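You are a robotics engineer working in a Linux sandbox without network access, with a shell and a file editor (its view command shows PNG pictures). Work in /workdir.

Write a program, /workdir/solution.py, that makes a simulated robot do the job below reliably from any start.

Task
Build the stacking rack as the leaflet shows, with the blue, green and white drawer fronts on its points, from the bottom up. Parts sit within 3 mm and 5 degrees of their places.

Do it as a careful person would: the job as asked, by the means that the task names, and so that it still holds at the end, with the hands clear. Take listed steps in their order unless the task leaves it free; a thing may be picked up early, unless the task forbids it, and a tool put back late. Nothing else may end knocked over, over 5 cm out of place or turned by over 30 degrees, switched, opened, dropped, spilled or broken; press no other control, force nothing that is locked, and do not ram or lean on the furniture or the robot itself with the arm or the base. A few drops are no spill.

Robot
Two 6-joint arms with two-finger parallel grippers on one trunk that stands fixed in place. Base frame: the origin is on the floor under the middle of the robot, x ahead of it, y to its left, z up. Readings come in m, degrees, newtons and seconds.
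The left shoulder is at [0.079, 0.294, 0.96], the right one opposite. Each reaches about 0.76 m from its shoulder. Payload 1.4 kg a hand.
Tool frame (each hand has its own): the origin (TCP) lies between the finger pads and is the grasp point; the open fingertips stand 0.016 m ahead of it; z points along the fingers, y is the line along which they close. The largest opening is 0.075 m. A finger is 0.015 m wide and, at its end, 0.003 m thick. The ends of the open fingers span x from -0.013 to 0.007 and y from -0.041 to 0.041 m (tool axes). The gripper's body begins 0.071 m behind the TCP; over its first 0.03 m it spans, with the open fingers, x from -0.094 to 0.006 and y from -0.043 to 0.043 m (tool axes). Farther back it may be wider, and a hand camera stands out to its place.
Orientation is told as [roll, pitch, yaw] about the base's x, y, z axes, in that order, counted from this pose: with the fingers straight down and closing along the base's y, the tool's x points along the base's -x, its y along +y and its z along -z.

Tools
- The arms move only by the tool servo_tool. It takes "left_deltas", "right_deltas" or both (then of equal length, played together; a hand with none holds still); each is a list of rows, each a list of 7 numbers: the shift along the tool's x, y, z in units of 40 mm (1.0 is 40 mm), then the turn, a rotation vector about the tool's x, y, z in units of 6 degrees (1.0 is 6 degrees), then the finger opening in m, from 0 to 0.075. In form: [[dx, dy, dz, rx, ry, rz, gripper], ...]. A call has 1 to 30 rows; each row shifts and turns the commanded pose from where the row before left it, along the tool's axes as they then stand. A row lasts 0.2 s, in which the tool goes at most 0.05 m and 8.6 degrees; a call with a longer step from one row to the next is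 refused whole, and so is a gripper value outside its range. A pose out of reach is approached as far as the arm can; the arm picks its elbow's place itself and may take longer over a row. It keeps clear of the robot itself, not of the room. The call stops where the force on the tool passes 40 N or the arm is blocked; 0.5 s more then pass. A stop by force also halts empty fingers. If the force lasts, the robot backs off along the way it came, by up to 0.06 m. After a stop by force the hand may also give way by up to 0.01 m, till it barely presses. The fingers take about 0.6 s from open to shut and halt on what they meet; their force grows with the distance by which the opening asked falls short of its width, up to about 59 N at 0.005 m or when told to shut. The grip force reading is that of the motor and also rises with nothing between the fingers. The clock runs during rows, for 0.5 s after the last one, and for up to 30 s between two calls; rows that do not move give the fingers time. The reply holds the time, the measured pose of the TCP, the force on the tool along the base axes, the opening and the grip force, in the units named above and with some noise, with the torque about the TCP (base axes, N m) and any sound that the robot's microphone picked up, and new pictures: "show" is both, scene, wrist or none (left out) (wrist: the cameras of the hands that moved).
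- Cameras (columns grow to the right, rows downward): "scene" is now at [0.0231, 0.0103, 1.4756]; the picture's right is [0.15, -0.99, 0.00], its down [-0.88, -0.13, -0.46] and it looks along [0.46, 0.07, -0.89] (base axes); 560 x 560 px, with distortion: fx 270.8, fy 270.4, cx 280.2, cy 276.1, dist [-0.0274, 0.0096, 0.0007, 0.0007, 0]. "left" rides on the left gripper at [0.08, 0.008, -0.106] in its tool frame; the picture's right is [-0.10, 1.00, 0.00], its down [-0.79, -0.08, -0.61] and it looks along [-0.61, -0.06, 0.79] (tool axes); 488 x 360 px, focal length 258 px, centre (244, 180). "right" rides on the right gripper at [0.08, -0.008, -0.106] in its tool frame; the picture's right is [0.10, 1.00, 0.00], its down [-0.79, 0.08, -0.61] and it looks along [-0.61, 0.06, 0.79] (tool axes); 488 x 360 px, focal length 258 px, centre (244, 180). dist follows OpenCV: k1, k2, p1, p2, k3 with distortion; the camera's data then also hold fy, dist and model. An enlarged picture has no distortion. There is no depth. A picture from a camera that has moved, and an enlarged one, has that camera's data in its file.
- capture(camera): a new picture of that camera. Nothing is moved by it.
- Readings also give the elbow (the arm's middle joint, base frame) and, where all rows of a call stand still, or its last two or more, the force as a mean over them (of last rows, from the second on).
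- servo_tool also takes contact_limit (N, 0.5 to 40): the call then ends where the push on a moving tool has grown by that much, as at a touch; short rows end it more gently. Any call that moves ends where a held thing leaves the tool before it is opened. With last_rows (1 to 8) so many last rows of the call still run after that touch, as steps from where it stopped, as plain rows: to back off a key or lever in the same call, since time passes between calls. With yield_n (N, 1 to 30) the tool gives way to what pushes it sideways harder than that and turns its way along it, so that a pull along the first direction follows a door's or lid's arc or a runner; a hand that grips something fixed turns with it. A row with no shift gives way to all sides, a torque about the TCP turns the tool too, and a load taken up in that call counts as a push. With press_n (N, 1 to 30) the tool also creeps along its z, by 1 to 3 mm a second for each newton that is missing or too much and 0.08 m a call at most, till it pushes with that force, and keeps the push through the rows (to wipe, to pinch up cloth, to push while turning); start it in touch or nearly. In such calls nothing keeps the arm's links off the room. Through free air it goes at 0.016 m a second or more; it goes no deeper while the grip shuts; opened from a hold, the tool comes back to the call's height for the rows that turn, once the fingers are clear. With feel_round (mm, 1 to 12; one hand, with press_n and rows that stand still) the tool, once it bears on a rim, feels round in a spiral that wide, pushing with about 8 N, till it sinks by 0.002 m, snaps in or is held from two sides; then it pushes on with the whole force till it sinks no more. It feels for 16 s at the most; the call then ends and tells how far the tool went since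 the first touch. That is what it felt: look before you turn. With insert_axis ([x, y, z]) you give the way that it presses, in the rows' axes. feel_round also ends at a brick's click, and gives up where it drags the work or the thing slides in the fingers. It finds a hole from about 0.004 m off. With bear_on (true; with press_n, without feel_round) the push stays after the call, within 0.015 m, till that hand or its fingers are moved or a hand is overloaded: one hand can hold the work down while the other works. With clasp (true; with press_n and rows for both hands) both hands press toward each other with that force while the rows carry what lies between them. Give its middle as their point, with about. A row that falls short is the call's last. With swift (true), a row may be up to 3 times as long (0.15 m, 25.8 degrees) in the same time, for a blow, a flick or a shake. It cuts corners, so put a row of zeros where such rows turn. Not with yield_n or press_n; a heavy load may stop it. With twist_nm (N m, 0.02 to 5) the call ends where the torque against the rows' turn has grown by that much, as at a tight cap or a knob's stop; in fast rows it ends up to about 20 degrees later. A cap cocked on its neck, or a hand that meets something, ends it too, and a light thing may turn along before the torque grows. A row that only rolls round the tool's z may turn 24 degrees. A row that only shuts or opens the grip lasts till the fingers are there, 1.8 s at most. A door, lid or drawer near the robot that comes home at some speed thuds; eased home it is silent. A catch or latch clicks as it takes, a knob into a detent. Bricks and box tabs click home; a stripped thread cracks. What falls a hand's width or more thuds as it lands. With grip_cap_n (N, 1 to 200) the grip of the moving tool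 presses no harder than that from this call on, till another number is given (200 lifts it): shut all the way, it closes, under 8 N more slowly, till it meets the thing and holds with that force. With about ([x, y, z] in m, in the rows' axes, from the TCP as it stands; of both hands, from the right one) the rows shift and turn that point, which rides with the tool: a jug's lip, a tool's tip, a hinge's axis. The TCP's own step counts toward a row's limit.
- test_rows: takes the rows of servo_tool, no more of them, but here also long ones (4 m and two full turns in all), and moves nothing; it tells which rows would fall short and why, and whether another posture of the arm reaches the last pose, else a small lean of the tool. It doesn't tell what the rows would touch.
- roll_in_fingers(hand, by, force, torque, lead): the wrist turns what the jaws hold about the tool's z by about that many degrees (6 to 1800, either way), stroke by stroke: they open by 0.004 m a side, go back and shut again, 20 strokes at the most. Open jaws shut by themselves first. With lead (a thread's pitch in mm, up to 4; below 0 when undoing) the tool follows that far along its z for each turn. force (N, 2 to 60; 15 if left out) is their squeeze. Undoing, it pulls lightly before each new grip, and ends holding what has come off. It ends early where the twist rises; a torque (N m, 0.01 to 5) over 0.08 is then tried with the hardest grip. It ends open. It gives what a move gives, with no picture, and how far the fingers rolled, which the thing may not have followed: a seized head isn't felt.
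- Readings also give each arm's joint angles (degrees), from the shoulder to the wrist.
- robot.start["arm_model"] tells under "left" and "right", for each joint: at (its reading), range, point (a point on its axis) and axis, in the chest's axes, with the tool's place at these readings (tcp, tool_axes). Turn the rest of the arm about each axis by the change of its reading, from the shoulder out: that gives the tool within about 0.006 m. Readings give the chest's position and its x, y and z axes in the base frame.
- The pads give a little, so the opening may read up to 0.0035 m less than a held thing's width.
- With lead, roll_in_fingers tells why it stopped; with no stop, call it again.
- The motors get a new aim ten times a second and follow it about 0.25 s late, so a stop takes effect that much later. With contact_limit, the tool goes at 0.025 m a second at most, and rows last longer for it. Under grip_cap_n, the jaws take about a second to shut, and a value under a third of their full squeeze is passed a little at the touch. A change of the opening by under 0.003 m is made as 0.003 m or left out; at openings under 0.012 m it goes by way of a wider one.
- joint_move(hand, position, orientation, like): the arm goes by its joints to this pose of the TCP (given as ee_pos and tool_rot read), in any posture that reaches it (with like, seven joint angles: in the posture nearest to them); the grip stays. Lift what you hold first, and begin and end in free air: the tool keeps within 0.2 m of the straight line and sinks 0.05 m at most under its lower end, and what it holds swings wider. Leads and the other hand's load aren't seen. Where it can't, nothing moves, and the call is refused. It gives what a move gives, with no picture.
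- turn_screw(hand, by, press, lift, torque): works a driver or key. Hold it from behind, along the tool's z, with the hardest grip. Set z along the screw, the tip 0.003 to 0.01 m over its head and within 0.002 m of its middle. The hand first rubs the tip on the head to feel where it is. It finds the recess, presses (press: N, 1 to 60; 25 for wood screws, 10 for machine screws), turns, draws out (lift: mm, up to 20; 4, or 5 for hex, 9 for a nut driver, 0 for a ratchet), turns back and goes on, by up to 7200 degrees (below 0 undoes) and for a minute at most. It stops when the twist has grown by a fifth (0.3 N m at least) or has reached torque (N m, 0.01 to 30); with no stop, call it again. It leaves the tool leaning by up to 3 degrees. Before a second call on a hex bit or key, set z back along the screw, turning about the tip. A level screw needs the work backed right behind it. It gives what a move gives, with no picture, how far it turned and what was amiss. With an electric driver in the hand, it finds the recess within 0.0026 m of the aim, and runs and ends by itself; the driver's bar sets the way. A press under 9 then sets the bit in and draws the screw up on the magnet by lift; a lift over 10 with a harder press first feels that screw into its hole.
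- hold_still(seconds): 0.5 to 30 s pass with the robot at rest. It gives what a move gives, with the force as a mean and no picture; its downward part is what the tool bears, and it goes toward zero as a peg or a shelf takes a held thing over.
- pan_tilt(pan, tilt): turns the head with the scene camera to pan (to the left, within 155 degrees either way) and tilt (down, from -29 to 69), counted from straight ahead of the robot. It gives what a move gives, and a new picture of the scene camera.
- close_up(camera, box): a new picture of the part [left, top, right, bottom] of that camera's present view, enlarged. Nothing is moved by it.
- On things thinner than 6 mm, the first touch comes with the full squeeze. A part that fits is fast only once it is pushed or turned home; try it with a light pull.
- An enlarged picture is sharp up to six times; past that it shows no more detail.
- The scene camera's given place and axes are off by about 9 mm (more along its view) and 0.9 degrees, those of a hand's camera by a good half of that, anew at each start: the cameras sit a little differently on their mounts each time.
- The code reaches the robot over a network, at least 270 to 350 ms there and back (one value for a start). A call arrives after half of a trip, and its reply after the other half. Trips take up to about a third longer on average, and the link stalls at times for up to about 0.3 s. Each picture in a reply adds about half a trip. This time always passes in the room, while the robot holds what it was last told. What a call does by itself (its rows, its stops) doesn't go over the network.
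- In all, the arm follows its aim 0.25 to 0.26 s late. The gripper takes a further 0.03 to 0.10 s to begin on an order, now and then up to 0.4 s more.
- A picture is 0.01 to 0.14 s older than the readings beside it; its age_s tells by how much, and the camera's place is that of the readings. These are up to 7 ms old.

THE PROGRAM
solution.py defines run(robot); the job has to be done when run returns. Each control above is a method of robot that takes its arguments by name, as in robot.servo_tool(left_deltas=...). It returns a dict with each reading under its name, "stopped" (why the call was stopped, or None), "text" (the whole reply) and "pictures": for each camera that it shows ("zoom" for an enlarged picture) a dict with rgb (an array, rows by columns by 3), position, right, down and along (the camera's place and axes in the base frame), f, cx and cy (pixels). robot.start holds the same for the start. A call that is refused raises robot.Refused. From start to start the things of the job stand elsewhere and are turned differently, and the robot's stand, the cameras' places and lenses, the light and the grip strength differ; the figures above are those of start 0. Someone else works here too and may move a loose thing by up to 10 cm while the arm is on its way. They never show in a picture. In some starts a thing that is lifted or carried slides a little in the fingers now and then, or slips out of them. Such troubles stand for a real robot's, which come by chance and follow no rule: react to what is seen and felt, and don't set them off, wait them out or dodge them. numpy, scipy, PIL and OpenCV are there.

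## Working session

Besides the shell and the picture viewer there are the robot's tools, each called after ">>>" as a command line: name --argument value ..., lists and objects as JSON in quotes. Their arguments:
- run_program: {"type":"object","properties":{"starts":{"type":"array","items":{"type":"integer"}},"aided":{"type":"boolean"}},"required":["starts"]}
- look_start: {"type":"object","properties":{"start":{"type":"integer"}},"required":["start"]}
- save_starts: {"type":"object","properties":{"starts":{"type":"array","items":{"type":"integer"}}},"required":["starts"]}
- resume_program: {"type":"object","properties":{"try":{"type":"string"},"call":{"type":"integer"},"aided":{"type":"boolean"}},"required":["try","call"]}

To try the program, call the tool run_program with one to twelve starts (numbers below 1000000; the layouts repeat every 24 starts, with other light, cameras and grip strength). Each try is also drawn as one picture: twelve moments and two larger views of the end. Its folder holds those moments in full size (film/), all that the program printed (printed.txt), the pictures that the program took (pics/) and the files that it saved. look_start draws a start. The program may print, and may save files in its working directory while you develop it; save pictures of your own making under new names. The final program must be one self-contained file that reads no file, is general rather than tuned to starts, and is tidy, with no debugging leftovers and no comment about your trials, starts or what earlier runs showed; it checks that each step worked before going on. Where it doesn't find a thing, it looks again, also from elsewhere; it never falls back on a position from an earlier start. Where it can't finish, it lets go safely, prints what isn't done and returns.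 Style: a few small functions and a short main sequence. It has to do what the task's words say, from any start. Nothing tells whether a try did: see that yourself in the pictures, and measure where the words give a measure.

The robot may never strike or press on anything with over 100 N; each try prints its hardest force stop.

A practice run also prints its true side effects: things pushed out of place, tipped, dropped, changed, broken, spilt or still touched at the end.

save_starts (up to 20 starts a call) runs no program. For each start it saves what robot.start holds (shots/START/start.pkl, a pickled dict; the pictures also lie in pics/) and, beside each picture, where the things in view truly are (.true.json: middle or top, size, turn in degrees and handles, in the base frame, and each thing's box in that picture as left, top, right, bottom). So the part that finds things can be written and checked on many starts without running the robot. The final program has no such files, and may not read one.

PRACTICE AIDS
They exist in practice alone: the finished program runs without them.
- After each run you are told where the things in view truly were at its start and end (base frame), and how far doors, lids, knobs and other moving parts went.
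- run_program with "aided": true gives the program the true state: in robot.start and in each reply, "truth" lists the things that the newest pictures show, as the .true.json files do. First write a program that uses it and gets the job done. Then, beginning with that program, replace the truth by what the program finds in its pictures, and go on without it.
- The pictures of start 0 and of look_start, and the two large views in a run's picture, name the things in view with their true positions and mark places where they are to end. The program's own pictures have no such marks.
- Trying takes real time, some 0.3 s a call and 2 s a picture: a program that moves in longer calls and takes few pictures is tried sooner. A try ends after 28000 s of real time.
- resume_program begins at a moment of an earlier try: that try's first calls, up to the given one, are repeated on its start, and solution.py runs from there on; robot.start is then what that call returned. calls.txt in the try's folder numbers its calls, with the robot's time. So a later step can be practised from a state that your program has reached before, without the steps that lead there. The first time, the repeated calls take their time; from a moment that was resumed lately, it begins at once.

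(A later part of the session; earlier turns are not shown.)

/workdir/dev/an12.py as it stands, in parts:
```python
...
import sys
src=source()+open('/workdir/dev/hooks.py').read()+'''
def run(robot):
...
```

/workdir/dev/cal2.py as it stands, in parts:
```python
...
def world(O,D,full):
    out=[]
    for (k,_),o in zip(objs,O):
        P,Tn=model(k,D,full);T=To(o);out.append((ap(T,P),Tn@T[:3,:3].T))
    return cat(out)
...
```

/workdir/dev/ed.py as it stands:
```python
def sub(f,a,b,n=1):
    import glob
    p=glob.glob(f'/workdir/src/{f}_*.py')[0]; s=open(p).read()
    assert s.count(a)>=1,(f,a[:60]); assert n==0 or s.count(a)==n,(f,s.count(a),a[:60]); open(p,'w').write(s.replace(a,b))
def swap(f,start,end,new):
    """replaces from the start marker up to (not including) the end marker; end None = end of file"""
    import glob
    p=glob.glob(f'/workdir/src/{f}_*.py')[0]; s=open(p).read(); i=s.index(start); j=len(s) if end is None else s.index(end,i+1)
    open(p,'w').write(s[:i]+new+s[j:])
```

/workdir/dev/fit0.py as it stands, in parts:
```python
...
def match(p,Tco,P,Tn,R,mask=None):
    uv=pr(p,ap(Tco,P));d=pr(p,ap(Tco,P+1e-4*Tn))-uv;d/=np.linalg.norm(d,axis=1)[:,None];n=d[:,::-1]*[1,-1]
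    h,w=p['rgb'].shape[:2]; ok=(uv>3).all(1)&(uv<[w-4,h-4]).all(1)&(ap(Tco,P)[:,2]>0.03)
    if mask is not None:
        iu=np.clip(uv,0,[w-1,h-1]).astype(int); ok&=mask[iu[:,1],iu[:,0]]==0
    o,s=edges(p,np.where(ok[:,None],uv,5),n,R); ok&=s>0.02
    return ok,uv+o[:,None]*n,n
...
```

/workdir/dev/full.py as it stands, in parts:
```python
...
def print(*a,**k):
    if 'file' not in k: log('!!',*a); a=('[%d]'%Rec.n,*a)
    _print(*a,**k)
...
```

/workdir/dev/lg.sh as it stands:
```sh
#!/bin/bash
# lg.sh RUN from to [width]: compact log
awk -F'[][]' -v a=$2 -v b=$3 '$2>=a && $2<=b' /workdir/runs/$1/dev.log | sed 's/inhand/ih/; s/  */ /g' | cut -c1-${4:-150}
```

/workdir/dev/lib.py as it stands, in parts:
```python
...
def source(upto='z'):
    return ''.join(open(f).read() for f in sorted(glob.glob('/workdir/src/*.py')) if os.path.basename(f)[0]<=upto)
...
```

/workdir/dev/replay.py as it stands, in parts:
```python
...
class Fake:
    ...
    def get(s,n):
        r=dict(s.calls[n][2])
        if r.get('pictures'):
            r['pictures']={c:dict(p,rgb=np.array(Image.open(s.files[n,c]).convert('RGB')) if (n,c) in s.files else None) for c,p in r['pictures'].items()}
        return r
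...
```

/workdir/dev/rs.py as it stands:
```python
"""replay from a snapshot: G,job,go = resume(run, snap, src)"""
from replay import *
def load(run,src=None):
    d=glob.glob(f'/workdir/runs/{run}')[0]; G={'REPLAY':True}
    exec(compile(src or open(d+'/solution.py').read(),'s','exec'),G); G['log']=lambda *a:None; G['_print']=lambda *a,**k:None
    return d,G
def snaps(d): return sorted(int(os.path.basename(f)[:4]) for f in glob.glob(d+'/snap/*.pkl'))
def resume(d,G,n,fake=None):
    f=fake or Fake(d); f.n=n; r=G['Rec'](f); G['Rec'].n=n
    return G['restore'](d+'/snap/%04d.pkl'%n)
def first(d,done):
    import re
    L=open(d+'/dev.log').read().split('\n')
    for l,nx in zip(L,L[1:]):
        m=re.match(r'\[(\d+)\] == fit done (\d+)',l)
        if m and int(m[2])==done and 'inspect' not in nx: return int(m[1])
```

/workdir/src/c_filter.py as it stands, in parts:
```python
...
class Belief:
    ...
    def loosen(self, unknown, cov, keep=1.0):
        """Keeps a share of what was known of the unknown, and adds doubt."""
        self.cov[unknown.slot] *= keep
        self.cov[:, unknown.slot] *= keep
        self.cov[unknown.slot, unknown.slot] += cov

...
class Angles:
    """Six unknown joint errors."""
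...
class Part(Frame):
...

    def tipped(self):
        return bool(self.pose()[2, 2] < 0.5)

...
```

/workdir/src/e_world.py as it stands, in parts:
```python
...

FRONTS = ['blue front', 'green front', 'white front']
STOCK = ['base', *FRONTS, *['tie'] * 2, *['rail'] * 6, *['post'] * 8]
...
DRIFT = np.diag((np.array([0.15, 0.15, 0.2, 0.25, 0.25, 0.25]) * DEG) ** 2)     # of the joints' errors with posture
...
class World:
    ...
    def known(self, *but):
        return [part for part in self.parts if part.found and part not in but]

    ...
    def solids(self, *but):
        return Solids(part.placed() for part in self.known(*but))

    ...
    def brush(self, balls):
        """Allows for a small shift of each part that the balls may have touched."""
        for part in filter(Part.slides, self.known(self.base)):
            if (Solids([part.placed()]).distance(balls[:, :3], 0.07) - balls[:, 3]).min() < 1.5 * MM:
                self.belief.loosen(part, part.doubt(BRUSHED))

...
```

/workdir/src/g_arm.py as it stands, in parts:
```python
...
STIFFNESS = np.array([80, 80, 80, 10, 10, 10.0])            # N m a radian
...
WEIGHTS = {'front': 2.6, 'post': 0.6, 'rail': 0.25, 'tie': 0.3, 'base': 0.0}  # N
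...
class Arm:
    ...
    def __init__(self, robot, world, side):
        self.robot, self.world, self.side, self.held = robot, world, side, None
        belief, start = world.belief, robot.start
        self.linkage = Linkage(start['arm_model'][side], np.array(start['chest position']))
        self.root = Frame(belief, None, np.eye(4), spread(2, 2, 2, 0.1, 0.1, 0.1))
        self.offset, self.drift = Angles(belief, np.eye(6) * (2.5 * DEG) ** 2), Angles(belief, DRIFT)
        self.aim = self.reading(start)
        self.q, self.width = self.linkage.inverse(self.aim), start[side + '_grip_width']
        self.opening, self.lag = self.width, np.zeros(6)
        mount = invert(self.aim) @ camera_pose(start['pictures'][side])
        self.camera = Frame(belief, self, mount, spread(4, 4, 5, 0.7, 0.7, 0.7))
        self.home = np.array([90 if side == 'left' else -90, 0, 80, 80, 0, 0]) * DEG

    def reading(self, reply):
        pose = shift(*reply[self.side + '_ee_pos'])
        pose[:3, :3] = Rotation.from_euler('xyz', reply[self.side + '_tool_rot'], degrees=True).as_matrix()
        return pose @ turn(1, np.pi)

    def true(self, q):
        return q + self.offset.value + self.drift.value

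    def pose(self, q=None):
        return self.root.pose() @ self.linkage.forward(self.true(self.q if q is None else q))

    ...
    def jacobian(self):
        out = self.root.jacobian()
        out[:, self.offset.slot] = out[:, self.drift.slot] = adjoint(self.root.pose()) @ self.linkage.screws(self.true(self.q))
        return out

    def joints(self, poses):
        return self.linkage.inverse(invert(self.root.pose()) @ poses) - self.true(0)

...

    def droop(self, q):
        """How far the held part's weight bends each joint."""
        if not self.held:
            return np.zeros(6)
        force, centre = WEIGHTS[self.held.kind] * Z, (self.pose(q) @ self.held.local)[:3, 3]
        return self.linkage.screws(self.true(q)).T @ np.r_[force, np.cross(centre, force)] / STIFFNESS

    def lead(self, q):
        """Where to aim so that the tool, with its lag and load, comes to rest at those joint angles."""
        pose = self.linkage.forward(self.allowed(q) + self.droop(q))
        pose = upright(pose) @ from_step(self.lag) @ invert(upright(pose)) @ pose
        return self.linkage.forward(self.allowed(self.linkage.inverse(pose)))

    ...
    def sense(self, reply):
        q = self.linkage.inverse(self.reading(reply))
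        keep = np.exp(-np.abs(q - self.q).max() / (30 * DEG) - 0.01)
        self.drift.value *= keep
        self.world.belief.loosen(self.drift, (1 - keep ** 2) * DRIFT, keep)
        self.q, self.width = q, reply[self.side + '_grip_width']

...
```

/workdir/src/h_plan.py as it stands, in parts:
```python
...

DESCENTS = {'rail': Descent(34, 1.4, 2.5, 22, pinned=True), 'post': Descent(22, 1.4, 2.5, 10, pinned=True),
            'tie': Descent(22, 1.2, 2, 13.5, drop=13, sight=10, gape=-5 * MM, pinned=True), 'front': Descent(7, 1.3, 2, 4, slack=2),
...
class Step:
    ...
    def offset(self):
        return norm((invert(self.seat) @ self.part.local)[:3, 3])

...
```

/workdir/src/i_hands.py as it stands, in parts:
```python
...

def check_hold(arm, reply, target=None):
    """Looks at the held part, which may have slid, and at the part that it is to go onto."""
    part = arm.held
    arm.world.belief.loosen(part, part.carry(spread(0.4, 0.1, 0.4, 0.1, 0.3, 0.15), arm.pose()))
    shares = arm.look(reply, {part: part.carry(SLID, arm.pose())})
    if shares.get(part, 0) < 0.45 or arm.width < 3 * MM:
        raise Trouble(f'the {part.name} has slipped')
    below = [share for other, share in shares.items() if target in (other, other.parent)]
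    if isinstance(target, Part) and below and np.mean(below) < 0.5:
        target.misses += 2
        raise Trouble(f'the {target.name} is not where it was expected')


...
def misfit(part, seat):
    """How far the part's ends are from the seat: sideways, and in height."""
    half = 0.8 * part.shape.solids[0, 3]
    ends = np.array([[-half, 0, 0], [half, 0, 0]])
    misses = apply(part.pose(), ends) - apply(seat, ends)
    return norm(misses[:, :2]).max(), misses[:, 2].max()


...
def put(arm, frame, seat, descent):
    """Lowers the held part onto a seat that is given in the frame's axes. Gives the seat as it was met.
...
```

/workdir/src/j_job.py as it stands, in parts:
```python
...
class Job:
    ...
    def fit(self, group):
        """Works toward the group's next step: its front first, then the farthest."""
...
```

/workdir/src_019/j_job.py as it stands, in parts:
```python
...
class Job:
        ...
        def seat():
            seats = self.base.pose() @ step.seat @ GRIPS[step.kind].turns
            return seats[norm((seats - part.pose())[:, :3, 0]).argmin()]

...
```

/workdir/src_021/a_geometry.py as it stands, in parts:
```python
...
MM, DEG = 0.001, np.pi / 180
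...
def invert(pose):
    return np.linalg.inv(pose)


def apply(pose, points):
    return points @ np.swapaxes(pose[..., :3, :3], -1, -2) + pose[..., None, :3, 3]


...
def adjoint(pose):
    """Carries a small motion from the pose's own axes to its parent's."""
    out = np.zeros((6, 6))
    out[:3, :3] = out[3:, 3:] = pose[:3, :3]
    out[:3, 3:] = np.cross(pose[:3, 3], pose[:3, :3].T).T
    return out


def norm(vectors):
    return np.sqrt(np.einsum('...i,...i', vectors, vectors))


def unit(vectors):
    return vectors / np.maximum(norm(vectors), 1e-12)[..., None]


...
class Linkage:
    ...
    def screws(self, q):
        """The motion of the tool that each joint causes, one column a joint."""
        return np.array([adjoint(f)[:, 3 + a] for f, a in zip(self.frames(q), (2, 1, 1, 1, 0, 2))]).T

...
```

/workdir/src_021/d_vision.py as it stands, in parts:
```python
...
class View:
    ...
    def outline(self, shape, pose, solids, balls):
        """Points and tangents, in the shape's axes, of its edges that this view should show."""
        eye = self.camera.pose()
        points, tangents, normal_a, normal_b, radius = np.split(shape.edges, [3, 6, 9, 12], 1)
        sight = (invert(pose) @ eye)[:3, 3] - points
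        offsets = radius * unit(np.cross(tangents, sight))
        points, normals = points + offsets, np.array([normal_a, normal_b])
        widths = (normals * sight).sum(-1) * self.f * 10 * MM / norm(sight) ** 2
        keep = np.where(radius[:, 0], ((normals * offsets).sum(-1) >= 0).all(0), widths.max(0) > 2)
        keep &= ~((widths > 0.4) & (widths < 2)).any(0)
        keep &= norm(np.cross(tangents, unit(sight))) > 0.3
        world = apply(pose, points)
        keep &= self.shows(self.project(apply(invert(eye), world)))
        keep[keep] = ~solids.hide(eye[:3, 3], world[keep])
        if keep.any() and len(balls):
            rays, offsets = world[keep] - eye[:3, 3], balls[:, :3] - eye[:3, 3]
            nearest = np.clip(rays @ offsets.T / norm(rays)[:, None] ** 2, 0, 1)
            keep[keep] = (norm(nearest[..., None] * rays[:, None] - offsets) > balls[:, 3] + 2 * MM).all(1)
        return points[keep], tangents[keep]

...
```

```bash
cd /workdir/dev; ./lg.sh 023_start144 11 31 140 | grep " see "; SC=1.3 COLS=3 SHOW="14 15 20 21 22 23" python3 replay.py 023_start144 | tail -3
```

```text
[11] see cam1.2mm/0.18 wh3:0.88 po13:0.77 po12:0.86 ra8:0.89 ra10:0.49 po16:0.79 po17:0.91 *ti5:0.92 ih [-0. 0.1 -0.1 0. 0.1 0. ]
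[12] see cam3.3mm/0.66 wh3:0.92 po16:0.62 *ti5:0.92 ih [ 0.1 0. -0. -0. -0.1 0. ]
[13] see cam1.0mm/0.40 wh3:0.91 bl1:0.94 po16:0.64 *ti5:0.92 ih [-0. 0. -0. -0.1 0. 0. ]
[14] see cam0.6mm/0.18 wh3:0.95 bl1:0.98 po16:0.58 *ti5:0.92 ih [-0.1 0. 0.1 -0.1 0. -0. ]
[15] see cam8.2mm/0.37 wh3:0.95 po16:0.47 *ti5:0.84 ih [ 0.1 -0.1 -0.1 0. -0. -0. ]
[16] see cam1.1mm/0.11 wh3:0.93 bl1:0.99 po16:0.58 po13:0.86 *ti5:0.92 ih [ 0. 0. -0. -0. -0. 0.1]
[18] see cam0.5mm/0.06 wh3:0.91 bl1:1.00 po16:0.63 po13:0.78 *ti5:0.93 ih [-0.1 0. 0. -0. 0. -0. ]
[20] see cam2.4mm/0.42 wh3:0.87 po17:0.82 po13:0.81 po12:0.87 ra8:0.85 po16:0.72 ra10:0.58 *ti5:0.92 ih [ 0. 0. 0. 0.1 -0. 0. ]
[21] see cam6.3mm/1.20 wh3:0.94 po16:0.65 bl1:1.00 *ti5:0.83 ih [ 0. -0.1 -0. 0. -0. -0. ]
[22] see cam2.6mm/0.39 wh3:0.94 bl1:1.00 po16:0.55 *ti5:0.91 ih [ 0. 0. -0. -0. 0. 0.]
[23] see cam3.7mm/0.43 wh3:0.97 bl1:0.99 po16:0.65 *ti5:0.91 ih [ 0. 0. -0. -0. -0.1 0. ]
[24] see cam0.7mm/0.20 wh3:0.96 bl1:0.96 po16:0.58 *ti5:0.91 ih [ 0. -0. -0. -0.1 -0. 0. ]
[25] see cam1.0mm/0.20 wh3:0.95 bl1:0.99 po16:0.58 *ti5:0.92 ih [-0. 0. 0. -0. 0. 0.]
[27] see cam2.1mm/0.32 wh3:0.92 bl1:0.98 po16:0.74 *ti5:0.91 ih [-0. -0. 0. -0. 0. -0.]
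[29] see cam0.6mm/0.19 wh3:0.89 po12:0.84 po13:0.75 ra8:0.80 po16:0.85 ra10:0.64 *ti5:0.92 ih [-0. 0. 0. 0. 0. 0.]
[30] see cam1.3mm/0.48 wh3:0.88 bl1:0.98 po16:0.67 *ti5:0.92 ih [-0.1 0. 0.1 -0. 0. -0. ]
[31] see cam1.2mm/0.42 wh3:0.93 bl1:0.97 po16:0.54 *ti5:0.91 ih [ 0. -0. -0. -0. -0.1 0. ]
```

View /workdir/v/a.png

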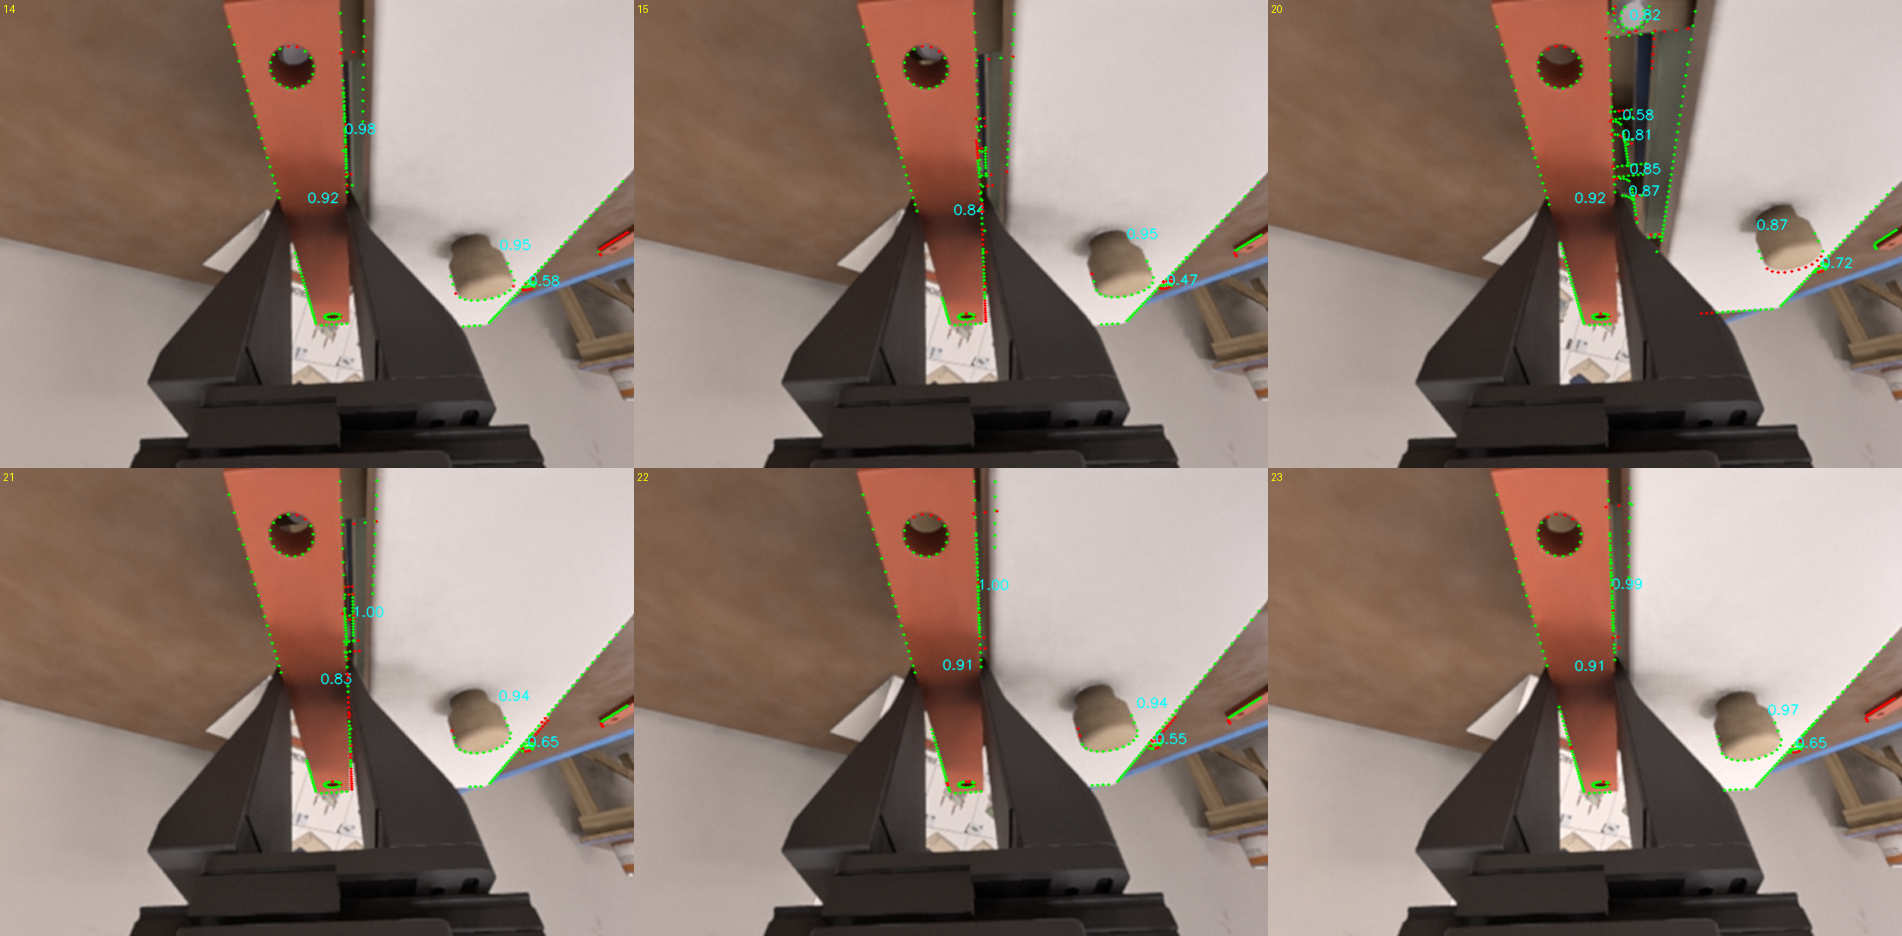

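```bash
cd /workdir/dev; export OMP_NUM_THREADS=1; cat > ol.py <<'E'
"""ol.py MODE RUN..: open-loop replay of the first tie mounts, with the present source"""
from rs import *
np.set_printoptions(precision=1,suppress=True,linewidth=200)
mode=sys.argv[1]; R=[]
class Go(BaseException): pass
for run in sys.argv[2:]:
  d0=glob.glob(f'/workdir/runs/{run}')[0]; L=open(d0+'/dev.log').read().split('\n'); import re
  f=Fake(d0); starts=[]; last=None
  for l in L:
    m=re.match(r'\[(\d+)\] == fit done (\d+)',l)
    if m: last=int(m[1]),int(m[2])
    m=re.match(r'\[(\d+)\] >> put ti\d \[\s*\S+\s+\S+\s+0.92',l)
    if m: starts.append(last[0])
  for n0 in starts:
    d,G=load(run); job=resume(d,G,n0,f)
    def stop(*a): raise Go
    G['put']=stop; S={}
    mount=G['Job'].mount
    def m2(self,arm,step): S.update(arm=arm,step=step); mount(self,arm,step)
    G['Job'].mount=m2
    try: job.fit(job.groups[-1])
    except Go: pass
    arm,step=S['arm'],S['step']; w=job.world; part=arm.held; norm=G['norm']
    new={}; exec(compile(source(),'s','exec'),new)
    for p in w.parts:
        if p.kind=='front': p.shape.edges=new['SHAPES']['front'].edges
    def vec():
        seats=w.base.pose()@step.seat@G['GRIPS']['tie'].turns; T=part.pose(); s=seats[norm((seats-T)[:,:3,0]).argmin()]
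        l=G['unit'](arm.pose()[:3,1]*[1,1,0]); a=np.cross(l,[0,0,1]); e=(T-s)[:3,3]*1e3; r=G['to_step'](T@np.linalg.inv(s))[3:]/G['DEG']
        return np.array([e@a,e@l,e[2],r[2]])
    n=f.n; prev=None; out=[]; H={int(m[1]):float(m[2]) for l in L[::-1] for m in [re.match(r'\[(\d+)\]\s+misfit \S+ (\S+)',l)] if m}
    while 1:
        n+=1; name,k,_=f.calls[n]; r=f.get(n); rows=np.array(k.get(arm.side+'_deltas',[[0]*6+[1]]))
        if rows[-1,6]>0 or r['stopped']: break
        arm.sense(r)
        if not r.get('pictures'): continue
        v=vec(); near=abs(v[1])<12; plunge=n in H and len(rows)<11
        if near and mode=='B':
            hide=[p for p in w.known() if p is not part]
        elif near and mode=='C':
            hide=[p for p in w.known() if p is not part and p.name!='white front']
        else: hide=[]
        for p in hide: p.found=False
        reg=G['World'].register
        if near and mode in 'CD': G['World'].register=lambda s,v,o,u,dd: reg(s,v,o,u,0*dd)
        try: G['check_hold'](arm,r)
        except G['Trouble']: pass
        G['World'].register=reg
        for p in hide: p.found=True
        v=vec()
        if plunge: R.append((H[n]<13.5,prev,v)); out.append('%s%s>%s'%('+' if H[n]<13.5 else '-',prev[:2],v[:3]))
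        if plunge and H[n]>=13.5: w.belief.loosen(w.base,G['spread'](1,1,0,0,0,.5))
        prev=v
    if os.environ.get('V'): print(run[-3:],n0,' '.join(out).replace('  ',' ').replace('[ ','['),flush=True)
pickle.dump(R,open('/tmp/ol_%s.pkl'%mode,'wb'))
ok=np.array([r[0] for r in R]); hv=np.array([r[1] for r in R]); pl=np.array([r[2] for r in R])
for nm,A in(('hover',hv),('plunge',pl)): print(mode,nm,'ok',ok.sum(),A[ok].mean(0),A[ok].std(0),'fail',(~ok).sum(),A[~ok].mean(0),A[~ok].std(0))
E
(timeout 570 python3 ol.py A 021_start14{4,5,6,7,8,9} 021_start15{0,1,2,3,4,5} > /tmp/olA.log 2>&1 &); V=1 timeout 570 python3 ol.py B 021_start14{4,5,6,7,8,9} 021_start15{0,1,2,3,4,5} 2>&1 | tail -30 | cut -c1-260; sleep 20; cat /tmp/olA.log
```

```text
144 630 -[4.1 -29.09]>[-1.91 1.67 15.9 ] -[-1.91 1.67]>[-3.14 -0.16 21.96] -[-3.14 -0.16]>[-3.74 1.17 20.43] -[-3.74 1.17]>[-2.37 1.89 18.29] -[-2.37 1.89]>[-2.89 1.48 20.49] -[-2.89 1.48]>[-2.56 3.52 16.32] -[-2.56 3.52]>[-0.97 2.72 12.61] -[0.97 -25.55]>[-1.
144 706 -[-0.89 -28.51]>[-2.11 0.56 16.15] -[-2.11 0.56]>[-0.07 -0.8 22.08] -[-0.07 -0.8 ]>[-1.68 -0.56 21.23] -[-1.68 -0.56]>[-0.08 -0.45 13.21] -[2.99 -22.51]>[0.03 -0.61 22.25] -[0.03 -0.61]>[3.03 3.17 18.8 ] -[3.03 3.17]>[2.48 1.58 13.32] -[2.25 -22.95]>[3
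145 417 -[4.22 25.83]>[0.99 -2.  17.44] -[0.99 -2. ]>[-0.74 0.95 22.11] +[-0.74 0.95]>[0.88 0.58 7.96]
145 433 -[1.02 -25.9 ]>[-0.73 -1.58 22.37] -[-0.73 -1.58]>[0.48 0.13 21.71] +[0.48 0.13]>[-0.2  0.53 7.81]
146 486 -[-0.51 -27.32]>[-0.36 1.16 16.94] -[-0.36 1.16]>[0.01 -0.21 22.12] -[0.01 -0.21]>[-0.75 0.04 18.88] +[-0.75 0.04]>[1.58 -0.19 10.21] -[2.04 -23.33]>[-0.82 -0.07 22.44] -[-0.82 -0.07]>[-0.03 1.55 23.37] -[-0.03 1.55]>[-0.53 -0.1 22.34] -[-0.53 -0.1 ]>[
147 448 -[3.42 25.05]>[-0.26 -0.15 21.11] +[-0.26 -0.15]>[1.66 -0.6  7.93]
147 464 -[-0.23 -22.75]>[0.25 -0.92 21.14] -[0.25 -0.92]>[1.21 -0.21 14.33] -[0.02 -23.97]>[-0.39 1.38 22.21] -[-0.39 1.38]>[1.14 0.6 21.44] -[1.14 0.6 ]>[5.34 -0.61 12.83] -[1.3 -26.62]>[3.2  0.47 21.89] +[3.2 0.47]>[3.67 -0.75 10.01]
148 480 -[-0.41 -24.86]>[-1.98 1.45 19.78] -[-1.98 1.45]>[1.57 2.85 16.1 ] -[1.57 2.85]>[2.08 1.63 12.86] -[2.66 -22.97]>[-0.62 -0.86 20. ] -[-0.62 -0.86]>[0.15 2.07 22.15] -[0.15 2.07]>[1.86 2.8 19.08] -[1.86 2.8 ]>[1.76 1.54 13.47] -[1.4 -23.65]>[2.82 0.44 2
148 523 -[0.56 25.75]>[-0.15 0.71 23.01] +[-0.15 0.71]>[2.01 0.28 8.04]
149 552 -[3.83 -24.08]>[0.02 2.81 16.68] -[0.02 2.81]>[-0.66 0.55 22.6 ] -[-0.66 0.55]>[1.65 -1.81 13.19] -[2.  -23.44]>[-0.75 -0.64 21.54] -[-0.75 -0.64]>[1.35 1.95 21.59] -[1.35 1.95]>[0.47 0.73 21.91] +[0.47 0.73]>[2.68 0.52 11.63] -[0.86 -26.58]>[3.58 0.44
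149 796 -[2.16 24.71]>[-0.2  1.03 19.72] +[-0.2  1.03]>[0.43 -0.62 8.09]
150 466 -[-0.06 28.26]>[0.2 -1.01 19.7 ] -[0.2 -1.01]>[0.77 -1.96 16.19] +[0.77 -1.96]>[1.49 -1.16 3.56]
151 454 -[0.64 -26.31]>[-0.85 2.67 17.18] -[-0.85 2.67]>[-0.76 -0.76 24.52] -[-0.76 -0.76]>[-2.26 -0.2 24.08] -[-2.26 -0.2 ]>[1.54 -1.32 12.41] -[2.6 -24.83]>[-0.55 1.32 20.07] +[-0.55 1.32]>[0.84 0.14 8.08]
151 478 -[-0.25 24.23]>[-0.17 -1.07 25.57] -[-0.17 -1.07]>[1.19 0.01 21.12] +[1.19 0.01]>[1.38 0.53 9.93]
152 562 -[161.25 282.26]>[159.78 284.88 -162.19]
152 589 -[-0.01 -21.51]>[-1.02 0.33 21.72] +[-1.02 0.33]>[0.67 -0.17 6.07]
152 603 -[-0.1 26.27]>[0.25 0.82 19.88] +[0.25 0.82]>[-0.34 -0.25 11.19]
153 531 -[5.17 24.55]>[-1.8 -0.98 16.06] -[-1.8 -0.98]>[-0.45 -0.68 23.54] +[-0.45 -0.68]>[1.87 -0.34 10.23]
153 548 -[1.33 -25.67]>[-2.3 -0.08 19.4 ] -[-2.3 -0.08]>[1.61 -1.68 21.21] -[1.61 -1.68]>[0.64 0.67 22.07] -[0.64 0.67]>[0.9 -0.11 12.94] -[-0.51 -24.2 ]>[0.13 -0.51 22.72] -[0.13 -0.51]>[-0.82 -0.71 18.51] -[-0.82 -0.71]>[-0.04 0.81 21.8 ] +[-0.04 0.81]>[1.03
154 610 -[1.04 25.79]>[-0.91 -1.58 16.89] -[-0.91 -1.58]>[-1.38 0.46 22.27] -[-1.38 0.46]>[1.3  1.74 12.99] -[1.89 23.34]>[-0.9  0.14 22.19] -[-0.9  0.14]>[0.22 1.36 12.9 ] -[-0.57 25.18]>[1.43 1.03 23.04] -[1.43 1.03]>[1.22 -1.98 19.67] -[1.22 -1.98]>[1.13 -0
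154 680 -[0.02 26.07]>[-0.16 -0.26 17.67] -[-0.16 -0.26]>[-1.71 -0.  22.26] -[-1.71 -0. ]>[-4.5  2.09 20.64] -[-4.5  2.09]>[-2.66 0.83 22.92] -[-2.66 0.83]>[-0.75 2.05 13.44] -[-0.64 24.02]>[-0.28 -0.36 21.68] -[-0.28 -0.36]>[1.04 0.78 13.39] -[0.41 24.31]>[2.
154 749 -[0.58 25.89]>[0.38 -2.27 16.65] -[0.38 -2.27]>[-0.09 0.27 22.2 ] -[-0.09 0.27]>[1.4  1.36 13.34] -[0.41 26.35]>[-1.58 -0.22 20.66] -[-1.58 -0.22]>[1.49 0.92 13.5 ] -[2.91 24.43]>[3.21 0.96 22.57] -[3.21 0.96]>[1.75 0.33 21.11] +[1.75 0.33]>[2.51 -1.33
155 429 -[2.4 25.84]>[0.32 -1.5 17.67] -[0.32 -1.5 ]>[0.46 0.2 22.42] -[0.46 0.2 ]>[0.32 -0.32 20.23] -[0.32 -0.32]>[1.29 0.29 12.07] -[1.9 25.84]>[-2.03 0.46 20.65] -[-2.03 0.46]>[1.51 -0.34 21.2 ] -[1.51 -0.34]>[1.44 -1.19 22.61] -[1.44 -1.19]>[-0.3 -0.98 23
B hover ok 21 [ 0.47  0.47 21.03  0.05] [1.37 1.05 1.53 0.16] fail 166 [ 4.99  8.86 24.46  1.86] [26.6  46.32 38.09 12.51]
B plunge ok 21 [ 1.45 -0.16  8.1   0.04] [0.96 0.76 2.15 0.16] fail 166 [ 5.05  9.63 11.64  0.79] [26.79 43.97 36.19 12.63]
A hover ok 21 [ 0.84  0.41 20.87  0.1 ] [1.08 0.72 1.69 0.13] fail 166 [ 5.38  8.67 24.67  0.86] [26.65 46.36 38.08 12.65]
A plunge ok 21 [2.19 0.14 7.82 0.15] [0.87 0.63 2.33 0.26] fail 166 [ 5.61  9.39 11.98 -0.17] [26.8  43.96 36.22 12.68]
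```

```bash
cd /workdir/dev; export OMP_NUM_THREADS=1; cat > ol0.py <<'E'
"""stores the state at the start of each put of the given kinds: /tmp/put/RUN_call.pkl"""
from rs import *
import re; os.makedirs('/tmp/put',exist_ok=True)
for run in sys.argv[1:]:
    d,G=load(run); put=G['put']; f=Fake(d)
    def p2(arm,frame,seat,descent):
        if frame is arm.world.base:
            with open('/tmp/put/%s_%04d_%s.pkl'%(run,G['Rec'].n,arm.held.kind),'wb') as o: G['_P'](o).dump((arm,seat))
        return put(arm,frame,seat,descent)
    G['put']=p2
    try: G['run'](f)
    except End: pass
E
cat > ol.py <<'E'
"""ol.py TAG GLOB: open-loop replay of mounts with the present source"""
from rs import *
import re
np.set_printoptions(precision=1,suppress=True,linewidth=200)
G={'REPLAY':True}; exec(compile(source()+open('hooks.py').read()+os.environ.get('X',''),'s','exec'),G); G['log']=lambda *a:None; norm=G['norm']; R=[]; F={}
for path in sorted(glob.glob('/tmp/put/'+sys.argv[2])):
    run,n,kind=re.match(r'(.*)_(\d+)_(\w+).pkl',os.path.basename(path)).groups(); n=int(n); d='/workdir/runs/'+run
    if run not in F: F={run:Fake(d)}
    f=F[run]; arm,seat=G['restore'](path); w=arm.world; part=arm.held
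    for p in w.parts: p.shape=G['SHAPES'][p.kind]
    if 'strain' in vars(G['Arm']): arm.flex=G['Angles'](w.belief,np.zeros((6,6))); arm.moved=0
    def vec():
        seats=w.base.pose()@seat@G['GRIPS'][kind].turns; T=part.pose(); s=seats[norm((seats-T)[:,:3,0]).argmin()]
        l=G['unit'](arm.pose()[:3,1]*[1,1,0]); a=np.cross(l,[0,0,1]); e=(T-s)[:3,3]*1e3; r=G['to_step'](T@np.linalg.inv(s))[3:]/G['DEG']
        return np.array([e@a,e@l,e[2],r[2]])
    out=[]; above=G['DESCENTS'][kind].above*1e3; lastpic=-9
    while n+1<len(f.calls):
        n+=1; name,k,_=f.calls[n]; r=f.get(n); rows=np.array(k.get(arm.side+'_deltas',[[0]*6+[1]]))
        if rows[-1,6]>0 or r['stopped']: break
        before=vec(); arm.sense(r)
        if not r.get('pictures'): continue
        prior=vec(); turns=norm(rows[:,3:6])*6
        what='S' if len(rows)==1 else 'H' if turns.max()>1.0 else 'P' if before[2]>above-4 else 'R'
        if what=='S' and len(out) and lastwhat in 'PR': what='W'
        if what=='S' and norm(prior[:2])>60: break
        if what in 'PR' and hasattr(arm,'strain'): arm.strain()
        try: G['check_hold'](arm,r)
        except G['Trouble']: pass
        v=vec(); lastwhat=what; R.append((run,n,kind,what,prior,v,before)); out.append('%s%s'%(what,v[:3] if what in 'PR' else (v-prior)[:3]))
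        if what=='W': w.belief.loosen(w.base,G['spread'](1,1,0,0,0,.5))
    if os.environ.get('V'): print(run[-3:],n,' '.join(out).replace('  ',' ').replace('[ ','['),flush=True)
pickle.dump(R,open('/tmp/ol_%s.pkl'%sys.argv[1],'wb'))
for kind in sorted({r[2] for r in R}):
  top=dict(tie=13.5,rail=20,post=8,front=99)[kind]
  for what in 'SHW':
    J=np.array([r[5]-r[4] for r in R if r[2:4]==(kind,what)]).reshape(-1,4)
    if len(J): print(kind,what,len(J),'jump rms',np.sqrt((J**2).mean(0)).round(2),'p90/max',np.percentile(norm(J[:,:3]),[90,100]))
  for nm,sel in(('home',lambda z:z<top),('on top',lambda z:z>=top)):
    P=np.array([np.r_[r[5],r[6][:2]] for r in R if r[2]==kind and r[3] in'PR' and sel(r[5][2])]).reshape(-1,6)
    if len(P): print(kind,nm,len(P),'mean',P.mean(0).round(2),'sd',P.std(0).round(2),'z range',P[:,2].min().round(1),P[:,2].max().round(1))
E
(timeout 1500 python3 ol0.py 021_start14{4,5,6,7,8,9} > /tmp/a.log 2>&1 &); timeout 580 python3 ol0.py 023_start144 021_start15{0,1,2,3,4,5} 2>&1 | tail -3; ls /tmp/put | wc -l
```

```text
226
```

```bash
cd /workdir/dev; export OMP_NUM_THREADS=1; sleep 45; pgrep -f ol0.py; ls /tmp/put | wc -l; (timeout 500 python3 ol.py base_rail '*_rail.pkl' > /tmp/r.log 2>&1 &) ; time V=1 timeout 500 python3 ol.py base_tie '*_tie.pkl' > /tmp/t.log 2>&1; tail -5 /tmp/t.log; grep "^144" /tmp/t.log | cut -c1-700; cat /tmp/r.log
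```

```text
232
tie S 58 jump rms [0.96 0.67 0.59 0.12] p90/max [2.23 2.82]
tie H 117 jump rms [0.68 0.67 0.86 0.13] p90/max [2.08 5.19]
tie W 37 jump rms [0.39 0.45 0.71 0.09] p90/max [1.54 2.17]
tie home 33 mean [2.56 0.03 9.79 0.05 0.95 0.37] sd [1.8  0.87 2.85 0.22 2.06 1.04] z range 2.0 13.2
tie on top 32 mean [ 1.01  0.5  14.51 -0.09 -0.11  1.1 ] sd [2.07 1.29 1.49 0.29 2.59 4.2 ] z range 13.5 20.2
144 693 S[1.44 0.35 -1.08] H[1.28 -1.24 0.21] H[-0.  -0.51 0.88] H[0.21 0.37 -0.33] H[0.12 -0.41 0.2 ] H[0.19 0.74 0.4 ] H[0.12 -0.54 -0.2 ] R[0.82 1.18 14.14] W[0.16 -0.44 0.09] S[1.08 1.55 -1.18] H[1.17 -1.69 0.6 ] H[0.17 -0.42 0.73] H[0.92 -0.03 1.77] P[2.95 0.65 14.24] W[0.  -0.6 -0.05] S[-0.45 0.48 -0.48] H[0.45 -1.97 1.14] H[-0.08 -0.44 0.32] H[-0.12 0.31 -0.04] P[1.83 0.41 15.07] W[0.21 -0.19 0.76] S[-0.25 0.43 -1.12] H[0.86 -1.44 1.01] H[0.18 -0.15 0.18] H[0.39 0.07 0.62] P[-2.25 -0.3 14.06] W[0.69 0.49 -1.38] S[-0.26 0.24 0.06] H[0.09 -1.46 1.47] H[0.32 -0.64 0.64] P[0.6  0.9 13.91] W[0.66 0.09 -1.03] S[-0.54 0.14 -0.21] H[1.41 -0.63 -1.03] H[-0.15 -0.37 2.32] P[3.11 -1.87 11.8 ] W[
144 746 S[0.3 -0.36 0.43] H[0.76 -0.35 1.28] H[0.72 0.53 -1.37] H[0.35 0.02 -0.29] P[1.42 -0.63 13.65] W[-0.21 -0.61 -0.36] S[0.27 0.78 0.44] H[2.  0.25 -1.33] H[-0.21 -0.66 0.22] R[3.73 1.15 14.05] W[0.05 -0.19 0.18] S[-0.23 0.46 0.21] H[1.98 0.09 -0.97] H[-0.45 -0.3 -0.14] R[8.01 1.48 14.65] W[-0.55 -0.46 0.5 ] S[0.33 0.46 -0.13] H[0.94 -0.22 -0.27] P[-1.52 0.8 12.84] W[0.42 -0.12 -1.18] S[-1.7  0.17 1.59] H[-0.  -1.1  1.23] P[1.58 1.47 7.02]
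144 32 S[1.16 -0.43 -0.55] H[0.78 -0.52 -0.42] H[0.05 -0.24 1.18] P[-0.27 -1.3 14.23] R[2.91 -2.  13.54] R[5.62 -0.23 11.71] W[-0.36 -0.15 -1.46] S[0.35 0.05 0.59] H[1.46 -0.72 -1.38] H[-0.2 -0.2  0.35] R[7.83 2.1 12.81] R[7.61 1.34 12.81] R[-2.46 -2.06 13.54] W[0.1 -0.31 0.5 ] S[2.29 1.26 -0.95] H[0.44 -1.12 0.99] P[2.72 0.03 11.49]
144 52 S[0.09 -1.55 0.16] P[0.33 -1.37 18.12] P[-0.29 0.65 20.2 ] P[1.4 -0.04 13.17] R[2.65 0.35 13.23] R[2.76 0.49 8.87]
real	0m50.490s
user	0m47.802s
sys	0m1.550s
```

```bash
cd /workdir/dev; export OMP_NUM_THREADS=1; cat /tmp/r.log; python3 - <<'E'
s=open('ol.py').read()
s=s.replace("return np.array([e@a,e@l,e[2],r[2]])","return np.array([e@a,e@l,e[2],r[2],r@l])").replace("reshape(-1,4)","reshape(-1,5)").replace("reshape(-1,6)","reshape(-1,7)")
s=s.replace("v[:3] if what in 'PR'","v[[0,1,2,4]].round(1) if what in 'PR'").replace("(v-prior)[:3]","(v-prior)[:3].round(1)")
s=s.replace("'H' if turns.max()>1.0 else 'P' if before[2]>above-4 else 'R'","'H' if turns.max()>0.75 else 'P' if before[2]>above-4 else 'R'")
s=s.replace("        if not r.get('pictures'): continue","        w.brush(G['place_balls'](arm.pose(),G['hand_balls'](arm.width)))\n        if not r.get('pictures'): continue")
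s=s.replace("sel(r[5][2])","sel(r[5][2]+abs(r[5][4])*1.4*(kind=='tie'))")
open('ol.py','w').write(s)
E
cp -r ../src ../src_023; V=1 python3 ol.py base_tie '*_tie.pkl' > /tmp/t.log 2>&1; tail -5 /tmp/t.log
cat > e_tmp.py <<'E'
from ed import *
sub('d',"""        offsets = radius * unit(np.cross(tangents, sight))
        points, normals = points + offsets, np.array([normal_a, normal_b])
        widths = (normals * sight).sum(-1) * self.f * 10 * MM / norm(sight) ** 2
""","""        normals = np.array([normal_a, normal_b])
        widths = (normals * sight).sum(-1) * self.f * 10 * MM / norm(sight) ** 2
        offsets = radius * unit(np.where((widths > 2).all(0)[:, None], normal_a + normal_b, np.cross(tangents, sight)))
        points = points + offsets
""")
E
python3 e_tmp.py; V=1 python3 ol.py inner '*_tie.pkl' > /tmp/t.log 2>&1; tail -5 /tmp/t.log; grep "^144" /tmp/t.log | cut -c1-700 | tail -2
```

```text
rail S 80 jump rms [1.11 1.19 1.56 0.21] p90/max [3.79 7.2 ]
rail H 111 jump rms [0.5  0.52 0.46 0.11] p90/max [1.3  2.32]
rail W 12 jump rms [1.8  1.   1.61 0.8 ] p90/max [4.26 4.69]
rail home 68 mean [ 0.5   0.13 -0.33 -0.    0.06  0.03] sd [0.79 0.61 2.27 0.34 0.73 0.49] z range -12.5 1.4
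rail on top 58 mean [ 0.78  0.86 31.79  0.06 -0.3  -0.54] sd [ 2.61  1.78  3.51  0.3   1.81 14.99] z range 23.3 37.5
tie S 58 jump rms [0.98 0.68 0.59 0.14 0.14] p90/max [1.99 2.82]
tie H 119 jump rms [0.75 0.71 0.88 0.16 0.12] p90/max [2.13 5.19]
tie W 37 jump rms [0.49 0.48 0.67 0.13 0.06] p90/max [1.41 1.9 ]
tie home 22 mean [ 1.97 -0.06  8.5   0.13 -0.57  0.82  0.27] sd [0.88 0.62 2.41 0.24 0.23 1.18 0.74] z range 2.1 11.9
tie on top 41 mean [ 1.97  0.22 13.8   0.05 -0.88  0.43  0.32] sd [2.53 1.33 1.03 0.21 0.26 2.88 1.44] z range 11.7 17.3
tie S 58 jump rms [1.   0.62 0.71 0.17 0.16] p90/max [2.04 3.4 ]
tie H 119 jump rms [0.79 0.64 0.85 0.14 0.12] p90/max [2.12 5.25]
tie W 37 jump rms [0.75 0.46 0.66 0.13 0.06] p90/max [1.56 3.27]
tie home 24 mean [ 1.96 -0.05  8.89  0.06 -0.58  0.99  0.45] sd [1.15 1.02 2.18 0.22 0.25 1.49 1.43] z range 3.5 12.0
tie on top 39 mean [ 1.68  0.22 13.86  0.15 -0.89 -0.06  0.28] sd [2.64 1.14 1.02 0.26 0.23 3.09 1.45] z range 11.7 17.4
144 32 S[1.2 -0.3 -0.8] H[0.6 -0.5 -0.4] H[-0. -0.2 1.2] P[-0.5 -1.3 14.2 -0.8] R[2.7 -2.1 13.6 -0.8] R[5.4 -0.2 11.7 -1.3] W[-0.3 -0.1 -1.4] S[0.5 0.2 0.3] H[0.6 -1.1 -1.5] H[0.1 0.1 0.3] R[7.7 2.4 12.3 -1.1] R[7.5 1.8 12.2 -1. ] R[3.1 0.2 13.5 -0.8] W[0.4 -0.2 0.2] S[-0.1 0.4 -0.5] H[0.8 -0.9 1. ] P[2.9 -0.3 11.3 -0.1]
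144 52 S[-0.8 -1.2 1.7] H[0.6 -1.5 -1.3] H[0.  0.3 -0.1] P[1.6 -0.3 13.9 -0.3] R[3.2 -0.5 13.3 -0.2] R[2.3 0.2 9.1 -0.8]
```

```bash
cd /workdir/dev; export OMP_NUM_THREADS=1; cat > e_tmp.py <<'E'
from ed import *
sub('g',"""        self.aim = self.reading(start)
""","""        self.flex, self.aim = Angles(belief, 0 * DRIFT), self.reading(start)
""")
sub('g',"return q + self.offset.value + self.drift.value","return q + self.offset.value + self.drift.value + self.flex.value")
sub('g',"""        out[:, self.offset.slot] = out[:, self.drift.slot] = adjoint(self.root.pose()) @ self.linkage.screws(self.true(self.q))
""","""        screws = adjoint(self.root.pose()) @ self.linkage.screws(self.true(self.q))
        out[:, self.offset.slot] = out[:, self.drift.slot] = out[:, self.flex.slot] = screws
""")
sub('g',"invert(self.root.pose()) @ poses) - self.true(0)","invert(self.root.pose()) @ poses) - self.offset.value - self.drift.value")
swap('g','    def droop(','    def lead(','''    def bends(self, q, point):
        """How far each joint gives under a force at the point, for each of the force's three parts."""
        return self.linkage.screws(self.true(q)).T @ np.r_[np.eye(3), np.cross(point, np.eye(3)).T] / STIFFNESS[:, None]

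    def droop(self, q):
        """How far the held part's weight bends each joint."""
        if not self.held:
            return np.zeros(6)
        return self.bends(q, (self.pose(q) @ self.held.local)[:3, 3])[:, 2] * WEIGHTS[self.held.kind]

    def strain(self):
        """Allows, until the next move, for the flex that the readings miss while the held part bears on something."""
        for end in self.held.ends(self.held.pose()):
            bends = self.bends(self.q, end) * BEARING
            self.world.belief.loosen(self.flex, bends @ bends.T)

''')
sub('g',"""        self.drift.value *= keep
""","""        self.drift.value, self.flex.value = keep * self.drift.value, np.zeros(6)
        self.world.belief.loosen(self.flex, 0, 0.0)
""")
sub('g',"SHAKE = ","BEARING = np.array([0.25, 0.25, 1.0])                       # N, the part of a push that the readings miss\nSHAKE = ")
sub('c','''    def tipped(self):''','''    def ends(self, pose):
        return apply(pose, np.outer([-0.8, 0.8], X) * self.shape.solids[0, 3])

    def tipped(self):''')
sub('i',"""    half = 0.8 * part.shape.solids[0, 3]
    ends = np.array([[-half, 0, 0], [half, 0, 0]])
    misses = apply(part.pose(), ends) - apply(seat, ends)
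""","""    misses = part.ends(part.pose()) - part.ends(seat)
""")
E
python3 e_tmp.py; V=1 python3 ol.py flex '*_tie.pkl' > /tmp/t.log 2>&1; tail -5 /tmp/t.log; python3 - <<'E'
import pickle,numpy as np
np.set_printoptions(precision=1,suppress=True,linewidth=200)
for r in pickle.load(open('/tmp/ol_flex.pkl','rb')):
    if r[3] in 'PR': v=r[5]; print(r[0][-3:],r[1],'%.1f/%.1f y%.1f z%.1f near %.1f far %.1f'%(v[0],v[1],v[3],r[4][2],v[2]+v[4]*1.48,v[2]-v[4]*1.48),end=' | ')
E
```

```text
tie S 58 jump rms [1.1  0.66 0.75 0.17 0.15] p90/max [2.22 3.45]
tie H 119 jump rms [0.98 0.73 0.88 0.14 0.13] p90/max [1.92 9.08]
tie W 37 jump rms [1.36 0.9  1.09 0.17 0.12] p90/max [2.52 7.57]
tie home 25 mean [ 2.31  0.2   9.07  0.15 -0.64  1.25  0.68] sd [1.68 1.48 2.19 0.25 0.32 2.09 1.57] z range 3.5 12.8
tie on top 38 mean [ 1.63  0.18 13.86  0.19 -0.94 -0.21  0.16] sd [2.67 1.21 0.88 0.23 0.23 3.05 1.44] z range 11.5 16.2
144 649 3.6/1.1 y-0.1 z15.9 near 14.8 far 17.6 | 144 657 2.7/0.1 y0.2 z15.8 near 13.4 far 15.8 | 144 665 3.5/0.1 y0.1 z14.5 near 13.8 far 16.6 | 144 673 -1.5/-0.5 y0.2 z14.3 near 13.1 far 16.1 | 144 680 1.3/1.1 y-0.0 z15.4 near 13.0 far 16.6 | 144 687 4.3/-1.1 y0.4 z14.6 near 11.0 far 15.1 | 144 719 0.2/-1.7 y-0.1 z12.9 near 14.4 far 16.3 | 144 726 3.1/0.1 y-0.1 z12.3 near 12.7 far 14.6 | 144 733 7.9/0.1 y0.2 z12.7 near 12.9 far 15.3 | 144 739 -1.6/-1.4 y0.4 z13.4 near 12.9 far 15.4 | 144 745 1.8/1.0 y0.5 z8.2 near 5.5 far 8.0 | 145 430 1.3/0.8 y0.2 z8.1 near 7.5 far 9.8 | 145 446 0.7/0.5 y-0.0 z7.7 near 7.4 far 8.0 | 146 501 1.2/-1.1 y0.0 z11.0 near 10.8 far 13.1 | 146 510 1.2/-2.1 y-0.1 z5.3 near 4.7 far 6.1 | 147 461 1.4/-0.1 y0.0 z7.9 near 7.6 far 9.3 | 147 475 0.8/-0.2 y0.2 z13.9 near 13.6 far 14.7 | 147 482 3.6/-0.6 y0.2 z12.9 near 10.8 far 14.8 | 147 488 3.4/-0.0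 y0.4 z10.1 near 9.6 far 9.4 | 148 493 6.4/3.3 y-0.2 z10.8 near 10.1 far 12.7 | 148 501 8.5/5.1 y0.1 z11.3 near 8.7 far 12.4 | 148 508 3.6/-1.5 y0.2 z13.5 near 11.8 far 14.8 | 148 514 -2.1/-1.3 y0.2 z13.8 near 12.3 far 15.7 | 148 520 1.3/-0.3 y0.1 z7.3 near 8.6 far 10.5 | 148 535 1.8/-0.4 y0.2 z8.3 near 7.0 far 9.5 | 149 566 2.0/-1.4 y0.1 z13.2 near 11.9 far 14.6 | 149 574 2.5/-0.2 y0.3 z11.7 near 10.5 far 13.4 | 149 580 2.5/0.3 y0.1 z7.4 near 7.1 far 8.3 | 149 809 1.8/0.3 y-0.1 z8.6 near 7.0 far 8.6 | 150 478 2.4/-0.6 y0.2 z3.2 near 3.0 far 4.1 | 151 469 2.0/-0.7 y0.1 z12.3 near 10.9 far 14.5 | 151 475 2.1/-0.8 y-0.0 z7.8 near 7.0 far 9.1 | 151 492 1.5/0.7 y-0.1 z10.4 near 8.9 far 11.2 | 152 600 1.9/-0.7 y0.0 z6.0 near 5.4 far 6.9 | 152 614 0.4/0.5 y-0.1 z10.3 near 10.7 far 11.7 | 153 545 2.5/-0.0 y-0.2 z9.9 near 9.7 far 11.9 | 153 562 1.1/0.2 y-0.1 z13.2 near 12.3 far 14.9 | 153 570 1.5/-0.6 y0.2 z8.7 near 8.3 far 9.7 | 154 624 1.1/1.0 y0.0 z12.7 near 12.5 far 14.6 | 154 630 -0.4/0.8 y0.3 z13.5 near 12.9 far 15.3 | 154 641 -0.2/1.3 y0.7 z13.9 near 13.1 far 15.6 | 154 647 -3.4/-0.3 y0.1 z14.0 near 13.1 far 16.2 | 154 655 -0.9/2.9 y0.5 z14.1 near 13.1 far 16.0 | 154 661 0.2/-1.2 y0.6 z14.3 near 13.0 far 15.8 | 154 695 -0.7/2.0 y0.4 z13.5 near 12.6 far 15.8 | 154 701 0.9/0.3 y0.4 z13.6 near 12.3 far 15.6 | 154 709 2.6/1.5 y0.3 z13.6 near 12.6 far 15.3 | 154 716 -3.5/1.0 y0.5 z13.7 near 12.3 far 14.9 | 154 723 0.2/2.2 y0.3 z13.5 near 12.4 far 15.2 | 154 730 0.0/-0.2 y0.5 z13.8 near 12.7 far 15.4 | 154 762 1.3/0.1 y0.1 z12.9 near 11.9 far 14.7 | 154 768 0.6/0.7 y0.3 z14.2 near 13.2 far 15.4 | 154 775 2.4/-1.1 y0.3 z7.6 near 7.2 far 9.4 | 144 14 -0.2/-1.3 y-0.3 z13.9 near 13.0 far 15.4 | 144 15 3.3/-1.9 y-0.1 z14.4 near 11.6 far 14.4 | 144 16 5.5/-0.1 y-0.1 z13.2 near 9.1 far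 13.9 | 144 23 7.2/2.2 y-0.1 z11.8 near 11.1 far 14.1 | 144 24 7.1/2.2 y-0.2 z11.7 near 10.9 far 13.7 | 144 25 3.0/0.2 y0.4 z10.7 near 12.3 far 14.9 | 144 31 2.9/-0.4 y0.4 z10.6 near 11.1 far 11.7 | 144 49 2.2/-1.4 y0.4 z13.6 near 12.2 far 13.4 | 144 50 3.5/0.7 y0.4 z11.2 near 12.5 far 13.8 | 144 51 2.2/2.3 y1.0 z8.1 near 7.7 far 12.1 | 
```

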